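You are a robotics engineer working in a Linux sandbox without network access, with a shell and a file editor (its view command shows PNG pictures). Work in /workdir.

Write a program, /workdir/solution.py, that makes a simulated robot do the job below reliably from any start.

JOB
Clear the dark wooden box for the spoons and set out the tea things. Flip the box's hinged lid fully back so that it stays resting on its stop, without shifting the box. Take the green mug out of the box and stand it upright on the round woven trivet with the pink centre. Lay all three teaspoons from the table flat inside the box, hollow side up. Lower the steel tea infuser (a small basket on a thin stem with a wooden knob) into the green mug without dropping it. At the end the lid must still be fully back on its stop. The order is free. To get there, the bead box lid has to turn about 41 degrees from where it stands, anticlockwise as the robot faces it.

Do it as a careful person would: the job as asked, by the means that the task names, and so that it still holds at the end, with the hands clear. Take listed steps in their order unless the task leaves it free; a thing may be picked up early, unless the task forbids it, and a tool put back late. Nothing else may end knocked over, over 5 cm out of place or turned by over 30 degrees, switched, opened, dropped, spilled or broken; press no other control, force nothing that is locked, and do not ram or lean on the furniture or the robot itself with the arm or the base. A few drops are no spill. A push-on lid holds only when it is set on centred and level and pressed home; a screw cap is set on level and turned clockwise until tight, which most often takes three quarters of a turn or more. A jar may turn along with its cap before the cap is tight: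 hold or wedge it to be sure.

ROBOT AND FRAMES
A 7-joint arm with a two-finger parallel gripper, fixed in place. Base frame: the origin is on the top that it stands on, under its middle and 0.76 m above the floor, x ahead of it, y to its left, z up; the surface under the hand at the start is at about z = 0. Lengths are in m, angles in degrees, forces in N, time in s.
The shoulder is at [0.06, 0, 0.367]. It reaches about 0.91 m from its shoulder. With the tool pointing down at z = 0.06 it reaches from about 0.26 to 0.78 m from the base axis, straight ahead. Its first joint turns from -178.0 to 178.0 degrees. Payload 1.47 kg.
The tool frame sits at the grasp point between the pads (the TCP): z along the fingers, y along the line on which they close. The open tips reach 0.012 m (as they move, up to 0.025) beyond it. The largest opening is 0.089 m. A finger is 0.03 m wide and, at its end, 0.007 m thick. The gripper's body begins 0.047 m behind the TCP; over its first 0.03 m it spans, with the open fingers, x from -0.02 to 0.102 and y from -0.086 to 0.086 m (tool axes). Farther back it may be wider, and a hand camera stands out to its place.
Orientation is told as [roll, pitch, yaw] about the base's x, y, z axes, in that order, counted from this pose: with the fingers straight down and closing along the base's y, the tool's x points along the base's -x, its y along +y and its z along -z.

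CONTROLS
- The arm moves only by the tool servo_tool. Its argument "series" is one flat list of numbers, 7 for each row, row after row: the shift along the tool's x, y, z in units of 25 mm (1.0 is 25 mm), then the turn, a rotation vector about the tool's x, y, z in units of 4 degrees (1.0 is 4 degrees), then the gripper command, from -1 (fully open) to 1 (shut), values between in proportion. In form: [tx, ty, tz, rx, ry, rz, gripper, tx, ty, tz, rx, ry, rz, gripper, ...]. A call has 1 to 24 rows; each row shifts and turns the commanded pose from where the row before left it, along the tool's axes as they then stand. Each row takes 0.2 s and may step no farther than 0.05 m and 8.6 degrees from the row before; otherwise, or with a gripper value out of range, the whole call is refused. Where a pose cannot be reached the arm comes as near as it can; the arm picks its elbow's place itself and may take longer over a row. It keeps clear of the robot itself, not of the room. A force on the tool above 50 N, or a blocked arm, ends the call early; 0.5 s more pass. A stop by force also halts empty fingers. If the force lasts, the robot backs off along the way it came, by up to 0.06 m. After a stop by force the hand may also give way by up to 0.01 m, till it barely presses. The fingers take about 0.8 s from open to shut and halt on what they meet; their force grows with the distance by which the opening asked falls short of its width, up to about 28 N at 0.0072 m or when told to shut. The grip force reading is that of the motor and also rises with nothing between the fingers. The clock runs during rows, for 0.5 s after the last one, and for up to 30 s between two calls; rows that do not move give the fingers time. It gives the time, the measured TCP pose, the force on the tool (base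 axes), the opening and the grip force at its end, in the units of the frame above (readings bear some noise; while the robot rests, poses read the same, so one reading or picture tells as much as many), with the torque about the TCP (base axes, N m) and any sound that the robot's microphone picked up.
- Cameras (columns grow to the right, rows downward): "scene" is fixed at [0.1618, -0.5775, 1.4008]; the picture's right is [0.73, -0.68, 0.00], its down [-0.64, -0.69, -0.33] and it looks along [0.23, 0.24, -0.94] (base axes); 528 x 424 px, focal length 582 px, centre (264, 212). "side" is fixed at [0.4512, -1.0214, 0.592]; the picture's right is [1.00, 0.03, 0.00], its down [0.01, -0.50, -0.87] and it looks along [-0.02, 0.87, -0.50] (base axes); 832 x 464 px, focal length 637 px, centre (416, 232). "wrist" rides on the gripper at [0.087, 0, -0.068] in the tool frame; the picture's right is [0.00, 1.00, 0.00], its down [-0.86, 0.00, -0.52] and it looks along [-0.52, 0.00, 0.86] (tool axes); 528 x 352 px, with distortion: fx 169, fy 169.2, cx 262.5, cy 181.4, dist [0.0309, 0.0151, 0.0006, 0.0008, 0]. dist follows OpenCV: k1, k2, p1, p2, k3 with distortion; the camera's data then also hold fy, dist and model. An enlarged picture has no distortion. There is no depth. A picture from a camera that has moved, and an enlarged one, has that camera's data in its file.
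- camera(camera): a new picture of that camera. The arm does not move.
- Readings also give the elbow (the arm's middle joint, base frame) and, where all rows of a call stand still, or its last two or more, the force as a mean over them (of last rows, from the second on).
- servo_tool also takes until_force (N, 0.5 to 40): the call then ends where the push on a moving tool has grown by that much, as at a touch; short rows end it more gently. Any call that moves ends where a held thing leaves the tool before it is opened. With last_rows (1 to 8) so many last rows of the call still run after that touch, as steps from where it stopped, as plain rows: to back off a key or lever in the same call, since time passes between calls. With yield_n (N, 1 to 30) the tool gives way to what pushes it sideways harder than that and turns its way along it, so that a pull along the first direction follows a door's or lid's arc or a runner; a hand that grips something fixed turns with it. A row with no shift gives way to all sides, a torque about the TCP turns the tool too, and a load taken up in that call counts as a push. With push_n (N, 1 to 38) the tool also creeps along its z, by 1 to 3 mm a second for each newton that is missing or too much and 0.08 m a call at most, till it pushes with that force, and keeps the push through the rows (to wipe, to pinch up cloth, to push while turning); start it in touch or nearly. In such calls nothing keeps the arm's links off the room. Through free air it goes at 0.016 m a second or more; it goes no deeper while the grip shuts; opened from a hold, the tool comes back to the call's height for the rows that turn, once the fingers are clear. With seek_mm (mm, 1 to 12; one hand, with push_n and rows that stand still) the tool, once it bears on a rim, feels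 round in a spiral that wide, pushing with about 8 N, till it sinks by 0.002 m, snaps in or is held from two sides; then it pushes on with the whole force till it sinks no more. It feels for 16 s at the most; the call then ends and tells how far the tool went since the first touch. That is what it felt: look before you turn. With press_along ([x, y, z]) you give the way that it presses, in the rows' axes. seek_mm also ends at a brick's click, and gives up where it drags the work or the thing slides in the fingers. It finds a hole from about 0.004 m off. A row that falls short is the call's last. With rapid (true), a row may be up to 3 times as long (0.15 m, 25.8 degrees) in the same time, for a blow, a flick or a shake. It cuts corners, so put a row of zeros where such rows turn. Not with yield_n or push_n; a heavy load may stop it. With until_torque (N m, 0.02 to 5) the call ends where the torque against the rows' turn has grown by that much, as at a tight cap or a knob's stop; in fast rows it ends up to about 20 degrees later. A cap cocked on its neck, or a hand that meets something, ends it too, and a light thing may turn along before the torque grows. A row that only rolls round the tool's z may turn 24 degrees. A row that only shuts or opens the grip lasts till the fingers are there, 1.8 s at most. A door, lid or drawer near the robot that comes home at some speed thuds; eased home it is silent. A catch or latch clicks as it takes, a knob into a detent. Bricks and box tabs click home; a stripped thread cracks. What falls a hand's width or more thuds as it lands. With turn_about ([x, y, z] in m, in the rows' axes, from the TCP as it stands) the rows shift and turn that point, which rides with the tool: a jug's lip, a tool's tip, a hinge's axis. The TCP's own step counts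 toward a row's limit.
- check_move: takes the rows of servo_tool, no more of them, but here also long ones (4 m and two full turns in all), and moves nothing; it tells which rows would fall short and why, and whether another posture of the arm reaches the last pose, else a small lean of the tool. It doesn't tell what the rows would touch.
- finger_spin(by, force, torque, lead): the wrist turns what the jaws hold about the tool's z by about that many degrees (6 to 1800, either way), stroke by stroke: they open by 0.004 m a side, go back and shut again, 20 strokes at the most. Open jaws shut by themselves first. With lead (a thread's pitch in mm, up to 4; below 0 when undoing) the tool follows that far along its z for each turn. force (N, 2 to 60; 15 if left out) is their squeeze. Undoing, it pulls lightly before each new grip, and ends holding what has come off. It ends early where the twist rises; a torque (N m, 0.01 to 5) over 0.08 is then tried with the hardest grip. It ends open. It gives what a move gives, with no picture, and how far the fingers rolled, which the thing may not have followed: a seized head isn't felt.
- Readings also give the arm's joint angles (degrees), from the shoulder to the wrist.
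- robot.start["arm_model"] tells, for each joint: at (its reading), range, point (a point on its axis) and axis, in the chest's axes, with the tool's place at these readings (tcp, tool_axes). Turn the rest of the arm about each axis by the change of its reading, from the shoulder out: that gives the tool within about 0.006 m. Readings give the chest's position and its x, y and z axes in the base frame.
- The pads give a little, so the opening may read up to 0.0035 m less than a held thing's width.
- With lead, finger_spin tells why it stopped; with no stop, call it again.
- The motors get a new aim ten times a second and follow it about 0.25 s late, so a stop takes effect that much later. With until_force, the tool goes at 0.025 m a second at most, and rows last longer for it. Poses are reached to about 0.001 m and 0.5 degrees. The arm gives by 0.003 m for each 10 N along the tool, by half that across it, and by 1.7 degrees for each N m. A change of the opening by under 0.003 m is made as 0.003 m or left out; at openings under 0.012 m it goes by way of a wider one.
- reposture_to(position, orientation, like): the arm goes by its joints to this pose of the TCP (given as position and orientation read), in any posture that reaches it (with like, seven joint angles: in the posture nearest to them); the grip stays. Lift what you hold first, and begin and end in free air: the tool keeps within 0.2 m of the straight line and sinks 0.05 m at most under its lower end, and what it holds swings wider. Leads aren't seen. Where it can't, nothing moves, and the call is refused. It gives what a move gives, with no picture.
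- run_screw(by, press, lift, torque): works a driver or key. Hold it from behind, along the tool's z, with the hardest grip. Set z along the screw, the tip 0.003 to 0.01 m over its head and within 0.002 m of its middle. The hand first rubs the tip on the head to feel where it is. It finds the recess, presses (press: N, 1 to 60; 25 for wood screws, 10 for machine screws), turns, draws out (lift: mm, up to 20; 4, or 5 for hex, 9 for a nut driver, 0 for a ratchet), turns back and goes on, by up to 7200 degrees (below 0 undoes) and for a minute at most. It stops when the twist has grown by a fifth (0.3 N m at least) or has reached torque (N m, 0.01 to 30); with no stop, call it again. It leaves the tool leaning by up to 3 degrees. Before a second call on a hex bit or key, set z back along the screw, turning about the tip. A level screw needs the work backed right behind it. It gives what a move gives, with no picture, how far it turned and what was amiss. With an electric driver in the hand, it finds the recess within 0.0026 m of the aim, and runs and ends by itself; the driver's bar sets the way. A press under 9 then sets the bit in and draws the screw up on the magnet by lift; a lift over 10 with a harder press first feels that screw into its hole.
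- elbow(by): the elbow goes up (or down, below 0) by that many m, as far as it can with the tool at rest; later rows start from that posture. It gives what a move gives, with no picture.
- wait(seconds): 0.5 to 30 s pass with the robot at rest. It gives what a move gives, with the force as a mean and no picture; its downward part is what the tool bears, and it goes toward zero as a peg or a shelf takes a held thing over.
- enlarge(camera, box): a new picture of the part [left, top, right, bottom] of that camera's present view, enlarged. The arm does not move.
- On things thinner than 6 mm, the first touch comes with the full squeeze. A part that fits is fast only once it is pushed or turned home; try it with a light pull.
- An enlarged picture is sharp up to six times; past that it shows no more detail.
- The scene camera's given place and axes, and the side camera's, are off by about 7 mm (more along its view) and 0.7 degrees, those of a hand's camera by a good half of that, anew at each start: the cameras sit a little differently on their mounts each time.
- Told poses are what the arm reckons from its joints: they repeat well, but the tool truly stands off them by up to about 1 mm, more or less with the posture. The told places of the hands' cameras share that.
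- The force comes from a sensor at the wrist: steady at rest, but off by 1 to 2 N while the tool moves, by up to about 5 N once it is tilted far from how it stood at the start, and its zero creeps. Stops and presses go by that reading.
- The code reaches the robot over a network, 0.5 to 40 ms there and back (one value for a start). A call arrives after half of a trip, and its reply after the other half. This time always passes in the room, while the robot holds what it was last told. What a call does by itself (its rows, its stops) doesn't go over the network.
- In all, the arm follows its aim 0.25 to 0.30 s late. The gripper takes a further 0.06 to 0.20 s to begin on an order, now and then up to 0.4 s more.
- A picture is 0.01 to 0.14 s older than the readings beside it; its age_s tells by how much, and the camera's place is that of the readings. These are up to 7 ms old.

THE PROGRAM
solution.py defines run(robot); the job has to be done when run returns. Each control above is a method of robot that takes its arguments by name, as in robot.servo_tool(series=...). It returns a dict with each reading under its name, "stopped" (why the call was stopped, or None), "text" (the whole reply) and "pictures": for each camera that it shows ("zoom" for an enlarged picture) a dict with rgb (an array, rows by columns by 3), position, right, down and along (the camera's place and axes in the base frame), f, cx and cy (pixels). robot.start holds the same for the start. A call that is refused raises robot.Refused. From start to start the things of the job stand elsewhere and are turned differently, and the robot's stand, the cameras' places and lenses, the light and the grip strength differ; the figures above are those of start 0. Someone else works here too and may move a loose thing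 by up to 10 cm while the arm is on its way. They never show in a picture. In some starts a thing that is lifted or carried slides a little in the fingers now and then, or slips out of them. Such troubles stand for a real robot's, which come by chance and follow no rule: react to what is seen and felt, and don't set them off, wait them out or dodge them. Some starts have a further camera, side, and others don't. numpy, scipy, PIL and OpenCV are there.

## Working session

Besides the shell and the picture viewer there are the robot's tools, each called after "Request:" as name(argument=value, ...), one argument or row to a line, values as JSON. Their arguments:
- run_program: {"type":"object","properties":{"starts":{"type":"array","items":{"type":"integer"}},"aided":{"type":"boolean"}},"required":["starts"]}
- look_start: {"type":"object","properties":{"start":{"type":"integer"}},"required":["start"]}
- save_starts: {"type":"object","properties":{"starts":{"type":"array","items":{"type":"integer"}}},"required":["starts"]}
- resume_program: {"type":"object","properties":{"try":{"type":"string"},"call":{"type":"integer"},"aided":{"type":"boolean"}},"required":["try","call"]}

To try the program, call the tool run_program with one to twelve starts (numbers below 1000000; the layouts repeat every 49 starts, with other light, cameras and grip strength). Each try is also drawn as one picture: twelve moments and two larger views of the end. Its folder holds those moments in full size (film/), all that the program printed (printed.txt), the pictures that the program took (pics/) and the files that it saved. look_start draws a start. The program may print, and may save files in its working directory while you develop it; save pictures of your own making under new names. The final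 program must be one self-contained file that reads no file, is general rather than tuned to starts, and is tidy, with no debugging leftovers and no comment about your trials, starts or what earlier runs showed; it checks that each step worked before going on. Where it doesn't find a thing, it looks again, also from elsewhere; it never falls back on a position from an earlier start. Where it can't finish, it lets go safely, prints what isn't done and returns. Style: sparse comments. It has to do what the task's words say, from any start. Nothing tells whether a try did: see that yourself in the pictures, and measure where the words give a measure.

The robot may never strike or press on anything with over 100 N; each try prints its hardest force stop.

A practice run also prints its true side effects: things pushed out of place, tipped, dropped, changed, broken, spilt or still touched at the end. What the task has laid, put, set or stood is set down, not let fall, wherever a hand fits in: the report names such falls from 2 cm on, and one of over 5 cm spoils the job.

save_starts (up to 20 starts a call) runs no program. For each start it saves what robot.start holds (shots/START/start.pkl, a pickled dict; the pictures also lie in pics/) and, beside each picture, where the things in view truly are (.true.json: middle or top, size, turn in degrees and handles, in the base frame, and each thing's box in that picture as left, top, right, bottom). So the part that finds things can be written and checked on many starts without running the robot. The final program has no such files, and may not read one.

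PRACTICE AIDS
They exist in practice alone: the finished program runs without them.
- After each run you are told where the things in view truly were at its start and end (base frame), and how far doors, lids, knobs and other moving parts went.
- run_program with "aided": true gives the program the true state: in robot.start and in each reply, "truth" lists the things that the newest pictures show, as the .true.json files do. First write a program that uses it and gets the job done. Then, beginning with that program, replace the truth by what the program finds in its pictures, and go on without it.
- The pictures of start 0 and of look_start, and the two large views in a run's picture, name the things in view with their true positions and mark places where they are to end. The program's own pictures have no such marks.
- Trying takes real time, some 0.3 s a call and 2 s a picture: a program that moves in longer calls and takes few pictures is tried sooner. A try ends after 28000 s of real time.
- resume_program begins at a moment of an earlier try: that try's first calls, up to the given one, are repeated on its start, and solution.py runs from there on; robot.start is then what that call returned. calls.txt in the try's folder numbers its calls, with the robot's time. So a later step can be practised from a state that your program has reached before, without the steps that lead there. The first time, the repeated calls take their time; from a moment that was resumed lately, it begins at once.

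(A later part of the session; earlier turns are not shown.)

```bash
cd /workdir && sed -n 331,700p src/d_job.py; cat src/z_debug.py
```

```text
                self.travel((pose[0] + 0.06 * UP, pose[1]))
                return self.set_down(pose, min(arm.gap + 0.02, FULL_GAP), 3, 0.04)
        raise Setback('there is no room to set the load down')

    def put_down_here(self):
        arm = self.arm
        lowest = (arm.p + arm.load @ arm.R.T)[:, 2].min()
        arm.line((arm.p - (lowest + 0.01) * UP, arm.R), 0.003, touch=2.5)

    def recover(self):
        """After a setback, set down whatever is held, note where it is and draw the hand back."""
        arm, held = self.arm, self.held
        for way in (self.put_aside, self.put_down_here):
            if arm.load is not None:
                with suppress(Setback, arm.robot.Refused):
                    way()
        self.held = arm.load = None
        if arm.opening == 0:
            arm.grip(min(arm.gap + 0.014, FULL_GAP))
        if held == 'mug':
            self.mug, self.mug_foot = at(arm.p, self.mug[2]), 0.0
        elif held == 'infuser':
            self.infuser = at(arm.p, 0)
        elif held == 'spoon':
            self.loose = [at(arm.p, station(arm.pose)[3] + bearing(arm.p))] + self.loose
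        if arm.p[2] < 0.22:
            with suppress(Setback):
                arm.line(backed(arm.pose, 0.06))

    # ---- the lid

    def open_lid(self):
        arm = self.arm
        self.look_in_box()
        heading = self.along_box()
        ahead = np.cos(np.radians(heading - self.box[2]))

        def astride(angle, radius):
            point = HINGE + lid_axes(angle) @ [-0.05 * ahead, -radius, LID_THICK / 2]
            return placed(self.box, [point])[0, 0], aim(heading, 0, (90 - angle) * ahead)
        arm.grip(0.026)
        self.travel(astride(self.lid, LID_LENGTH + 0.06))
        before = self.box
        if not self.see_box(arm.look(at(self.box, 0.07), 0.2)) or self.box is not before:
            raise Setback('the box is no longer where it was')
        if arm.line(astride(self.lid, LID_LENGTH + 0.002), 0.005, touch=3):
            raise Setback('the hand met the lid')
        swing = LID_STOP - self.lid
        arm.follow([astride(self.lid + swing * t, LID_LENGTH + 0.002) for t in eased(np.radians(swing) * LID_LENGTH, swing, 0.007)])
        self.lid = LID_STOP
        arm.line(astride(LID_STOP, LID_LENGTH + 0.08))
        self.look_in_box()
        if not self.lid_is_open():
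            raise Setback('the lid did not stay back')

    # ---- the mug

    def steady_spot(self):
        """Near the trivet's middle, a little toward the things that its edge lies on."""
        ways = arc(1, 1, 0, count=61)[:-1]
        bare = self.room_at(np.array([self.trivet + r * ways for r in np.linspace(0.11, 0.19, 5)])) > 0
        propped = -bare.mean(0) @ ways / len(ways)
        return self.trivet + 0.011 * propped / max(np.linalg.norm(propped), 0.08)

    def move_mug(self):
        arm = self.arm
        if self.trivet_view is None or apart(self.mug, self.trivet) > 0.08:
            self.find_trivet()
        self.find_mug()
        mug, foot = self.mug, self.mug_foot
        solids = self.solids(('mug',)) + mug_solids(mug, foot)[1:]
        poses = [(at(mug, foot + 0.076), aim(bearing(mug) + off)) for off in range(-120, 121, 5)]
        pose = max(poses, key=lambda g: min(approach_clearance(g, MUG_HOVER, hand_points(FULL_GAP), solids), 0.015)
                   - 2e-5 * abs(station(g)[3]))
        if approach_clearance(pose, MUG_HOVER, hand_points(FULL_GAP), solids) < 0.002:
            raise Setback('there is no room to take the mug')

        def still_there():
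            return self.see_mug(arm.look(at(mug, foot + 0.08), 0.09), mug, 0.02) and apart(self.mug, mug) < 0.004
        self.pick('mug', Grasp(pose, FULL_GAP), MUG_HOVER, still_there, (0.07, 0.083), mug_solids(mug, foot))
        arm.line((pose[0] + (0.07 - foot) * UP, pose[1]))

        def over_trivet(height):
            return at(self.steady_spot(), pose[0][2] - foot + height), pose[1]
        self.travel(over_trivet(0.07))
        top = at(self.trivet, TRIVET_TOP)
        if likeness(self.trivet_view, arm.look(top, 0.15), top, 0.085) < 0.58:
            arm.line(over_trivet(0.15))
            arm.line((arm.p - 0.06 * arm.R[:, 0], arm.R))
            if not self.see_trivet(arm.look(top, 0.2), top, 0.15):
                raise Setback('the trivet is no longer where it was')
            self.travel(over_trivet(0.07))
        rest = over_trivet(TRIVET_TOP)
        self.set_down(rest, FULL_GAP, 2.5, 0.03)
        self.mug, self.mug_foot = at(rest[0], mug[2]), TRIVET_TOP
        arm.line(backed(arm.pose, MUG_HOVER))
        self.find_mug()

    # ---- the spoons

    def solids_about(self, spoon):
        return self.solids(('loose',)) + [s for other in self.loose if other is not spoon for s in spoon_solids(other)]

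    def spoon_grasps(self, spoon, solids):
        """Ways to take the spoon that keep the hand clear, the plainest first."""
        options = itertools.product((0, 180), (0, -10, 10, -20, 20), (0, 8, -8, 15, -15, 20, -20, 25, -25, 30, -30),
                                    (0, 0.005, -0.01, -0.024), (0.03, 0.018))

        def cost(flip, tilt, roll, along, gap):
            off = abs(wrap(spoon[2] + flip - bearing(spoon)))
            return off / 15 + 999 * (off > 160) + abs(tilt) + 1.5 * abs(roll) + 400 * abs(along) + 5 * (gap < 0.03)
        for flip, tilt, roll, along, gap in sorted((o for o in options if cost(*o) < 70), key=lambda o: cost(*o)):
            pose = handle_grasp(spoon, 0, along, spoon[2] + flip, tilt, roll, gap)
            wrist_is_free = apart(backed(pose, 0.25)[0], SHOULDER) > 0.195
            if wrist_is_free and approach_clearance(pose, SPOON_HOVER, hand_points(gap), solids) > 0.005:
                yield Grasp(pose, gap), (flip, tilt, roll, along)

    def spoon_slot(self, flip, tilt, along):
        """Where in the box the next spoon goes, and the tool's pose there."""
        heading = self.along_box()
        ahead = np.cos(np.radians(heading - self.box[2]))
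        bowl_way = np.cos(np.radians(heading + flip - self.box[2]))
        box, hand, options = self.solids(('laid', 'loose')), hand_points(SPOON_GAP), []
        for rank, (y, roll) in enumerate(SPOON_SLOTS):
            for x, dy in itertools.product(np.linspace(-0.022, 0.022, 7), (0, 0.003, -0.003, 0.007, -0.007)):
                spoon = at(placed(self.box, [[x * bowl_way, y + dy, 0]])[0, 0], heading + flip)
                pose = handle_grasp(spoon, BOX_FLOOR, along, heading, tilt, roll * ahead, SPOON_GAP)
                if approach_clearance(pose, SPOON_HOVER, hand, box) > 0.003:
                    fingers = pose[0] + hand @ pose[1].T
                    points = np.concatenate([skin(spoon_solids(spoon)), fingers[fingers[:, 2] < BOX_FLOOR + 0.018]])
                    crowding = sum(np.sum(np.maximum(1 - s.distance(points * [1, 1, 0] + 0.005 * UP) / 0.009, 0) ** 2)
                                   for other in self.laid for s in spoon_solids(other))
                    options.append((rank - 40 * x + 700 * abs(dy) + crowding, spoon, pose))
        return min(options, key=lambda o: o[0])[1:] if options else None

    def move_spoon(self, near, to_box=True):
        """Take a spoon to the box, or to open table if the hand must lean too far for the box."""
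        arm = self.arm
        spoon = self.find_spoon(near)
        if all(apart(spoon, s) > 0.01 for s in self.undisturbed) and self.level_spoon(spoon):
            spoon = self.find_spoon(spoon)
        self.undisturbed = [s for s in self.undisturbed if apart(spoon, s) > 0.01]
        options = itertools.islice(self.spoon_grasps(spoon, self.solids_about(spoon)), 60)
        option = next((o for o in options if arm.reaches([backed(o[0].pose, SPOON_HOVER), o[0].pose])), None)
        if option is None:
            self.loose = sorted(self.loose, key=lambda s: s is spoon)
            raise Setback('there is no way to take the spoon')
        grasp, (flip, tilt, roll, along) = option

        def still_there():
            score = spoon_score(arm.look(at(spoon, 0.008), 0.1), 0.0)
            now, fit = polish(score, spoon, (0.005, 0.005, 4))
            return fit > 0.4 and abs(local(spoon, at(now, 0))[1]) < 0.005
        # A hand that leans sideways may turn the handle on edge; it falls back when laid aside at that lean.
        self.pick('spoon', grasp, SPOON_HOVER, still_there, (EMPTY_GAP if roll else 0.0045, 0.012), spoon_solids(spoon))
        self.loose = [s for s in self.loose if s is not spoon]
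        hold = local(spoon, arm.p), turn('z', -spoon[2]) @ arm.R
        arm.line(backed(grasp.pose, SPOON_HOVER))
        if to_box and roll == 0 and self.spoon_slot(flip, tilt, along):
            self.lay_in_box(flip, tilt, along)
        else:
            self.park_spoon(spoon, hold)

    def lay_in_box(self, flip, tilt, along):
        arm = self.arm
        for _ in range(3):
            before = self.box
            self.travel(backed(self.spoon_slot(flip, tilt, along)[1], SPOON_HOVER))
            if not self.see_box(arm.look(at(self.box, 0.04), 0.2)):
                raise Setback('the box was not seen')
            if self.box is before:
                break
        spoon, pose = self.spoon_slot(flip, tilt, along)
        arm.line(backed(pose, SPOON_HOVER - 0.005))
        self.set_down(pose, SPOON_GAP, 2.5)
        arm.line(backed(pose, SPOON_HOVER), 0.012)
        self.laid.append(spoon)
        self.count_spoons()

    def park_spoon(self, spoon, hold):
        arm = self.arm
        yaws = wrap(spoon[2] - bearing(spoon)) + np.array([0, 30, -30, 60, -60, 90, -90])
        for spot in self.free_spots(np.concatenate(spoon_outline(0, 0))[::3], yaws, spoon, ()):
            pose = placed(spot, [hold[0]])[0, 0], turn('z', spot[2]) @ hold[1]
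            if abs(station(pose)[3]) < 120 and approach_clearance(pose, SPOON_HOVER, hand_points(0.018), self.solids()) > 0.012:
                self.travel(backed(pose, SPOON_HOVER))
                self.set_down(pose, SPOON_GAP, 2.5, 0.016)
                arm.line(backed(pose, SPOON_HOVER))
                self.loose = [spot] + self.loose
                return self.find_spoon(spot)
        raise Setback('there is no room to lay the spoon aside')

    def level_spoon(self, spoon):
        """A spoon that was moved may lie rolled, so touch both sides of its bowl's rim, if there is room."""
        arm = self.arm
        bowl = placed(spoon, [[0.047, 0, 0.005 + tip_length(0.021)]])[0, 0]
        for off in sorted(wrap(spoon[2] + np.array([0, 180]) - bearing(bowl)), key=abs):
            pose = bowl, aim(bearing(bowl) + off)
            room = approach_clearance(pose, 0.03, hand_points(0.021), self.solids_about(spoon))
            if abs(off) < 160 and room > 0.005 and apart(bowl, SHOULDER) > 0.2 and arm.reaches([pose]):
                arm.grip(0.021)
                self.travel(backed(pose, 0.03))
                arm.line(backed(pose, 0.014))
                arm.line(pose, 0.001, touch=1.5)
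                arm.line(backed(pose, 0.03), 0.01)
                return True
        return False

    def lay_spoon(self):
        self.move_spoon(self.loose[0] if self.loose else self.box)

    def spoon_behind_lid(self):
        for spoon in self.loose:
            costs = []
            for lid in (self.lid, LID_STOP):
                _, (_, tilt, roll, _) = next(self.spoon_grasps(spoon, self.solids(('loose', 'base'), lid)), (None, [99] * 4))
                costs.append(abs(tilt) / 2 + abs(roll))
            if costs[1] > costs[0]:
                return spoon
        return None

    # ---- the infuser

    def knob_grasps(self, solids, spare):
        knob, reach = at(self.infuser, KNOB_HEIGHT), apart(self.infuser, SHOULDER)
        least = np.clip((reach - 0.67) * 260, 0, 45)
        options = itertools.product((0, 20, -20, 40, -40, 65, -65, 90, -90), (least, least + 8, least + 20))
        for off, tilt in sorted(options, key=lambda o: abs(o[0]) / 5 + o[1]):
            R = aim(bearing(knob) + off, tilt)
            pose = knob - R[:, 2] * 0.01, R
            if (least == 0 or abs(off) <= 40) and approach_clearance(pose, KNOB_HOVER, hand_points(0.045), solids) > spare:
                yield Grasp(pose, 0.045)

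    def infuser_behind_lid(self):
        return self.infuser is not None and next(self.knob_grasps(self.solids(('infuser',), LID_STOP), 0.015), None) is None

    def take_infuser(self):
        """Lift the infuser by its knob; gives the hold as the tool's pose over the basket's foot."""
        arm = self.arm
        self.find_infuser()
        place = self.infuser
        grasp = next((g for g in self.knob_grasps(self.solids(('infuser',)), 0.008)
                      if arm.reaches([backed(g.pose, KNOB_HOVER), g.pose])), None)
        if grasp is None:
            raise Setback('there is no way to take the infuser')

        def still_there():
            now, fit = polish(infuser_score(arm.look(at(place, 0.07), 0.08), place), place, (0.005, 0.005, 0))
            return fit > 0.4 and apart(now, place) < 0.006
        self.pick('infuser', grasp, KNOB_HOVER, still_there, (0.01, 0.021), infuser_solids(place))
        hold = arm.p - at(place, 0), arm.R
        arm.line((arm.p + 0.02 * UP, arm.R))
        return hold

    def over(self, place, foot, hold, spin):
        return at(place, foot) + turn('z', spin) @ hold[0], turn('z', spin) @ hold[1]

    def park_infuser(self):
        arm = self.arm
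        hold = self.take_infuser()
        solids = self.solids(('infuser',))
        for spot in self.free_spots(arc(0.02, 0.02, 0.01, count=9), [0], self.infuser, ('infuser',)):
            pose = self.over(spot, 0, hold, bearing(spot) - bearing(self.infuser))
            if approach_clearance(pose, KNOB_HOVER, hand_points(0.045), solids) > 0.02:
                self.travel((pose[0] + 0.03 * UP, pose[1]))
                self.infuser = spot
                self.set_down(pose, 0.045, 2)
                arm.line(backed(arm.pose, KNOB_HOVER))
                return self.find_infuser()
        raise Setback('there is no room to set the infuser aside')

    def lower_infuser(self):
        arm = self.arm
        self.find_mug()
        if not self.mug_is_set():
            raise Setback('the mug is off the trivet')
        hold = self.take_infuser()
        # A leaning hand comes in sideways, since straight ahead its wrist would pass through full stretch.
        _, _, _, off, tilt, _ = station(arm.pose)
        spin = bearing(self.mug) - bearing(self.infuser) + (np.copysign(60, off - 1) - off) * (tilt > 10)
        above = self.mug_foot + MUG_HEIGHT + 0.025
        for _ in range(3):
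            before = self.mug
            p, R = self.over(before, above + 0.0004 * tilt, hold, spin)
            self.travel((p - 0.002 * tilt * R[:, 0] * [1, 1, 0], R))
            if not self.see_mug(arm.look(at(before, above - 0.03), 0.16), before, 0.11):
                raise Setback('the mug was not seen')
            if apart(before, self.mug) < 0.01:
                break
        arm.line(self.over(self.mug, above - 0.005, hold, spin))
        self.set_down(self.over(self.mug, self.mug_foot + 0.006, hold, spin), 0.045, 2, 0.03)
        self.infuser, self.infuser_foot = self.mug, self.mug_foot + 0.006
        arm.line(backed(arm.pose, KNOB_HOVER))
        self.check_mug()

    def check_mug(self):
        if not knob_in_mug(self.find_mug(), self.mug, self.mug_foot) and self.infuser_is_in():
            self.infuser_foot = 0.0
            raise Setback('the infuser does not show in the mug')

    # ---- the whole

    def steps(self):
        """What is left to do and can be done now, in order."""
        if not self.lid_is_open():
            if self.infuser_behind_lid():
                yield 'set the infuser clear of the lid', self.park_infuser
            spoon = self.spoon_behind_lid()
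            if spoon is not None:
                yield 'lay a spoon clear of the lid', lambda: self.move_spoon(spoon, to_box=False)
            yield 'open the lid', self.open_lid
            return
        if not self.mug_is_set():
            yield 'stand the mug on the trivet', self.move_mug
        if len(self.laid) < 3 and not self.in_box(self.mug):
            yield f'lay spoon {len(self.laid) + 1} in the box', self.lay_spoon
        if self.mug_is_set() and not self.infuser_is_in():
            yield 'lower the infuser into the mug', self.lower_infuser

    def not_done(self):
        goals = {'the lid is not on its stop': self.lid_is_open(), 'the mug is not on the trivet': self.mug_is_set(),
                 f'only {len(self.laid)} spoons are in the box': len(self.laid) == 3,
                 'the infuser is not in the mug': self.infuser_is_in()}
        return [text for text, done in goals.items() if not done]

    def attempt(self, name, step):
        try:
            step()
        except (Setback, self.arm.robot.Refused) as trouble:
            print(f'{name}: {trouble}')
            self.recover()

    def work(self):
        self.take_stock()
        if self.infuser is None:
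            self.attempt('look for the infuser', self.find_infuser)
        tries, checked = Counter(), False
        while True:
            name, step = next(((n, s) for n, s in self.steps() if tries[n] < 5), (None, None))
            if step is None and checked:
                return
            checked = step is None
            if checked:
                name, step = 'look into the box', self.count_spoons
            tries[name] += 1
            self.attempt(name, step)


def run(robot):
    job = Job(robot)
    job.attempt('the job', job.work)
    if job.arm.p[2] < LOOK_HEIGHT - 0.01:
        job.attempt('clear the hand', job.rise)
    print('Not done: ' + '; '.join(job.not_done()) if job.not_done() else 'All done.')


# ======== development only
import pickle as _pk, time as _t, traceback as _tb
_log = open('log.txt', 'w', buffering=1)
_state = dict(clock=0.0, truth={}, n=0, pics=[])
def _f(x):
    if isinstance(x, np.ndarray): return str(np.round(x, 4).tolist()) if x.size < 8 else f'<{x.shape}>'
    if isinstance(x, (float, np.floating)): return f'{x:.3f}'
    if isinstance(x, (list, tuple)): return '[' + ' '.join(_f(y) for y in x[:5]) + ']'
    if isinstance(x, View): return f'V{x.n}'
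    return str(x)[:60]
def _L(*a): print(f"{_state['clock']:6.1f} #{_state['n']}", *a, file=_log)
class _Robot:
    def __init__(s, r): s.r = r; s.start = r.start; s.Refused = r.Refused
    def __getattr__(s, k):
        def call(**a):
            t = _t.time(); _state['n'] += 1
            try: r = getattr(s.r, k)(**a)
            except s.Refused as e:
                _L('  .', k, 'REFUSED', e); raise
            _state['clock'] = r.get('clock', _state['clock'])
            if 'position' in r:
                _L('  .', k, len(a.get('series', [])) // 7, a.get('until_force', ''), r['position'], r['orientation'], 'F', r['force'], r['wrist_torque'], 'gap', r['finger_gap'], 'q', r['joint angles'], r['stopped'] or '', r.get('sound', ''), r.get('sounds', ''), f'{_t.time() - t:.1f}s')
                extra = set(r) - {'position', 'orientation', 'force', 'wrist_torque', 'finger_gap', 'grasp_force', 'joint angles', 'elbow', 'clock', 'stopped', 'text', 'pictures', 'truth', 'chest position', 'chest axes', 'mean force'}; extra = {e for e in extra if not e.startswith(('joints allow', 'stopped in'))}
                if extra: _L('  . EXTRA', {e: r[e] for e in extra})
            elif k == 'check_move': _L('  .', k, r['text'][:150])
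            if k == 'enlarge':
                _state['last'] = dict(pic=r['pictures']['zoom'], truth=r.get('truth'), call=_state['n'])
                for q in r.get('truth') or []:
                    if q['name'] in ('teaspoon', 'mug', 'filled tea infuser', 'round weaving', 'bead box', 'bead box lid'):
                        key = (q['name'], tuple(q.get('centre', q.get('top'))), q.get('yaw'), q.get('tilt'))
                        if key not in _state['truth']:
                            _state['truth'][key] = 1; _L('  T', *key, q.get('now', ''), q.get('foot_top_z', ''))
            return r
        return call
_series = Arm.series
_take = Arm.take
_err = open('err.txt', 'w')
def series(s, poses):
    s._t = poses[-1]; s._n = len(poses); return _series(s, poses)
def take(s, r):
    o = _take(s, r)
    if getattr(s, '_t', None) is not None:
        print(_state['n'], s._n, int(bool(o)), *np.round((s.p - s._t[0]) * 1000, 2), *np.round(Rot.from_matrix(s.R @ s._t[1].T).as_rotvec(degrees=True), 2), file=_err, flush=True)
    s._t = None
    return o
Arm.series, Arm.take = series, take
_look = Arm.look
def look(s, *a, **k):
    v = _look(s, *a, **k); v.n = len(_state['pics'])
    _state['pics'].append(dict(_state['last'], p=s.p, R=s.R, gap=s.gap, mount=s.mount)); _L('  look', v.n)
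    return v
Arm.look = look
def _wrap(holder, name, show=True):
    fn = holder[name] if isinstance(holder, dict) else getattr(holder, name)
    def w(*a, **k):
        if not isinstance(holder, dict): _L('>', name)
        r = fn(*a, **k)
        if r is not None: _L('  =', name, _f(r))
        return r
    if isinstance(holder, dict): holder[name] = w
    else: setattr(holder, name, w)
for _n in ('find_spoons', 'find_infusers', 'find_trivet', 'find_mug', 'knob_in_mug', 'likeness', 'fit_box', 'fit_lid', 'calibrate'): _wrap(globals(), _n)
for _n in ('open_lid', 'move_mug', 'move_spoon', 'park_spoon', 'level_spoon', 'lay_in_box', 'park_infuser', 'lower_infuser', 'recover', 'pick', 'set_down'): _wrap(Job, _n)
_cs = Job.count_spoons
def cs(s):
    r = _cs(s); _L('  laid', [_f(np.r_[local(s.box, at(p, 0))[:2], wrap(p[2] - s.box[2])]) for p in s.laid]); return r
Job.count_spoons = cs
_rc = Job.recover
def rc(s):
    _pk.dump(({k: v for k, v in s.__dict__.items() if k not in ('arm', 'trivet_view')}, {k: v for k, v in s.arm.__dict__.items() if k != 'robot'}), open(f"state{_state['n']}.pkl", 'wb')); _rc(s)
Job.recover = rc
_si = Setback.__init__
def si(s, *a): _L('!!', *a); _si(s, *a)
Setback.__init__ = si
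_run = run
def run(robot):
    t = _t.time()
    try: _run(_Robot(robot))
    except Exception:
        _L(_tb.format_exc()); print(_tb.format_exc()[-300:])
    _pk.dump(_state['pics'], open('pics.pkl', 'wb')); print(f"clock {_state['clock']} real {_t.time() - t:.0f} cpu {_t.process_time():.0f}")
```

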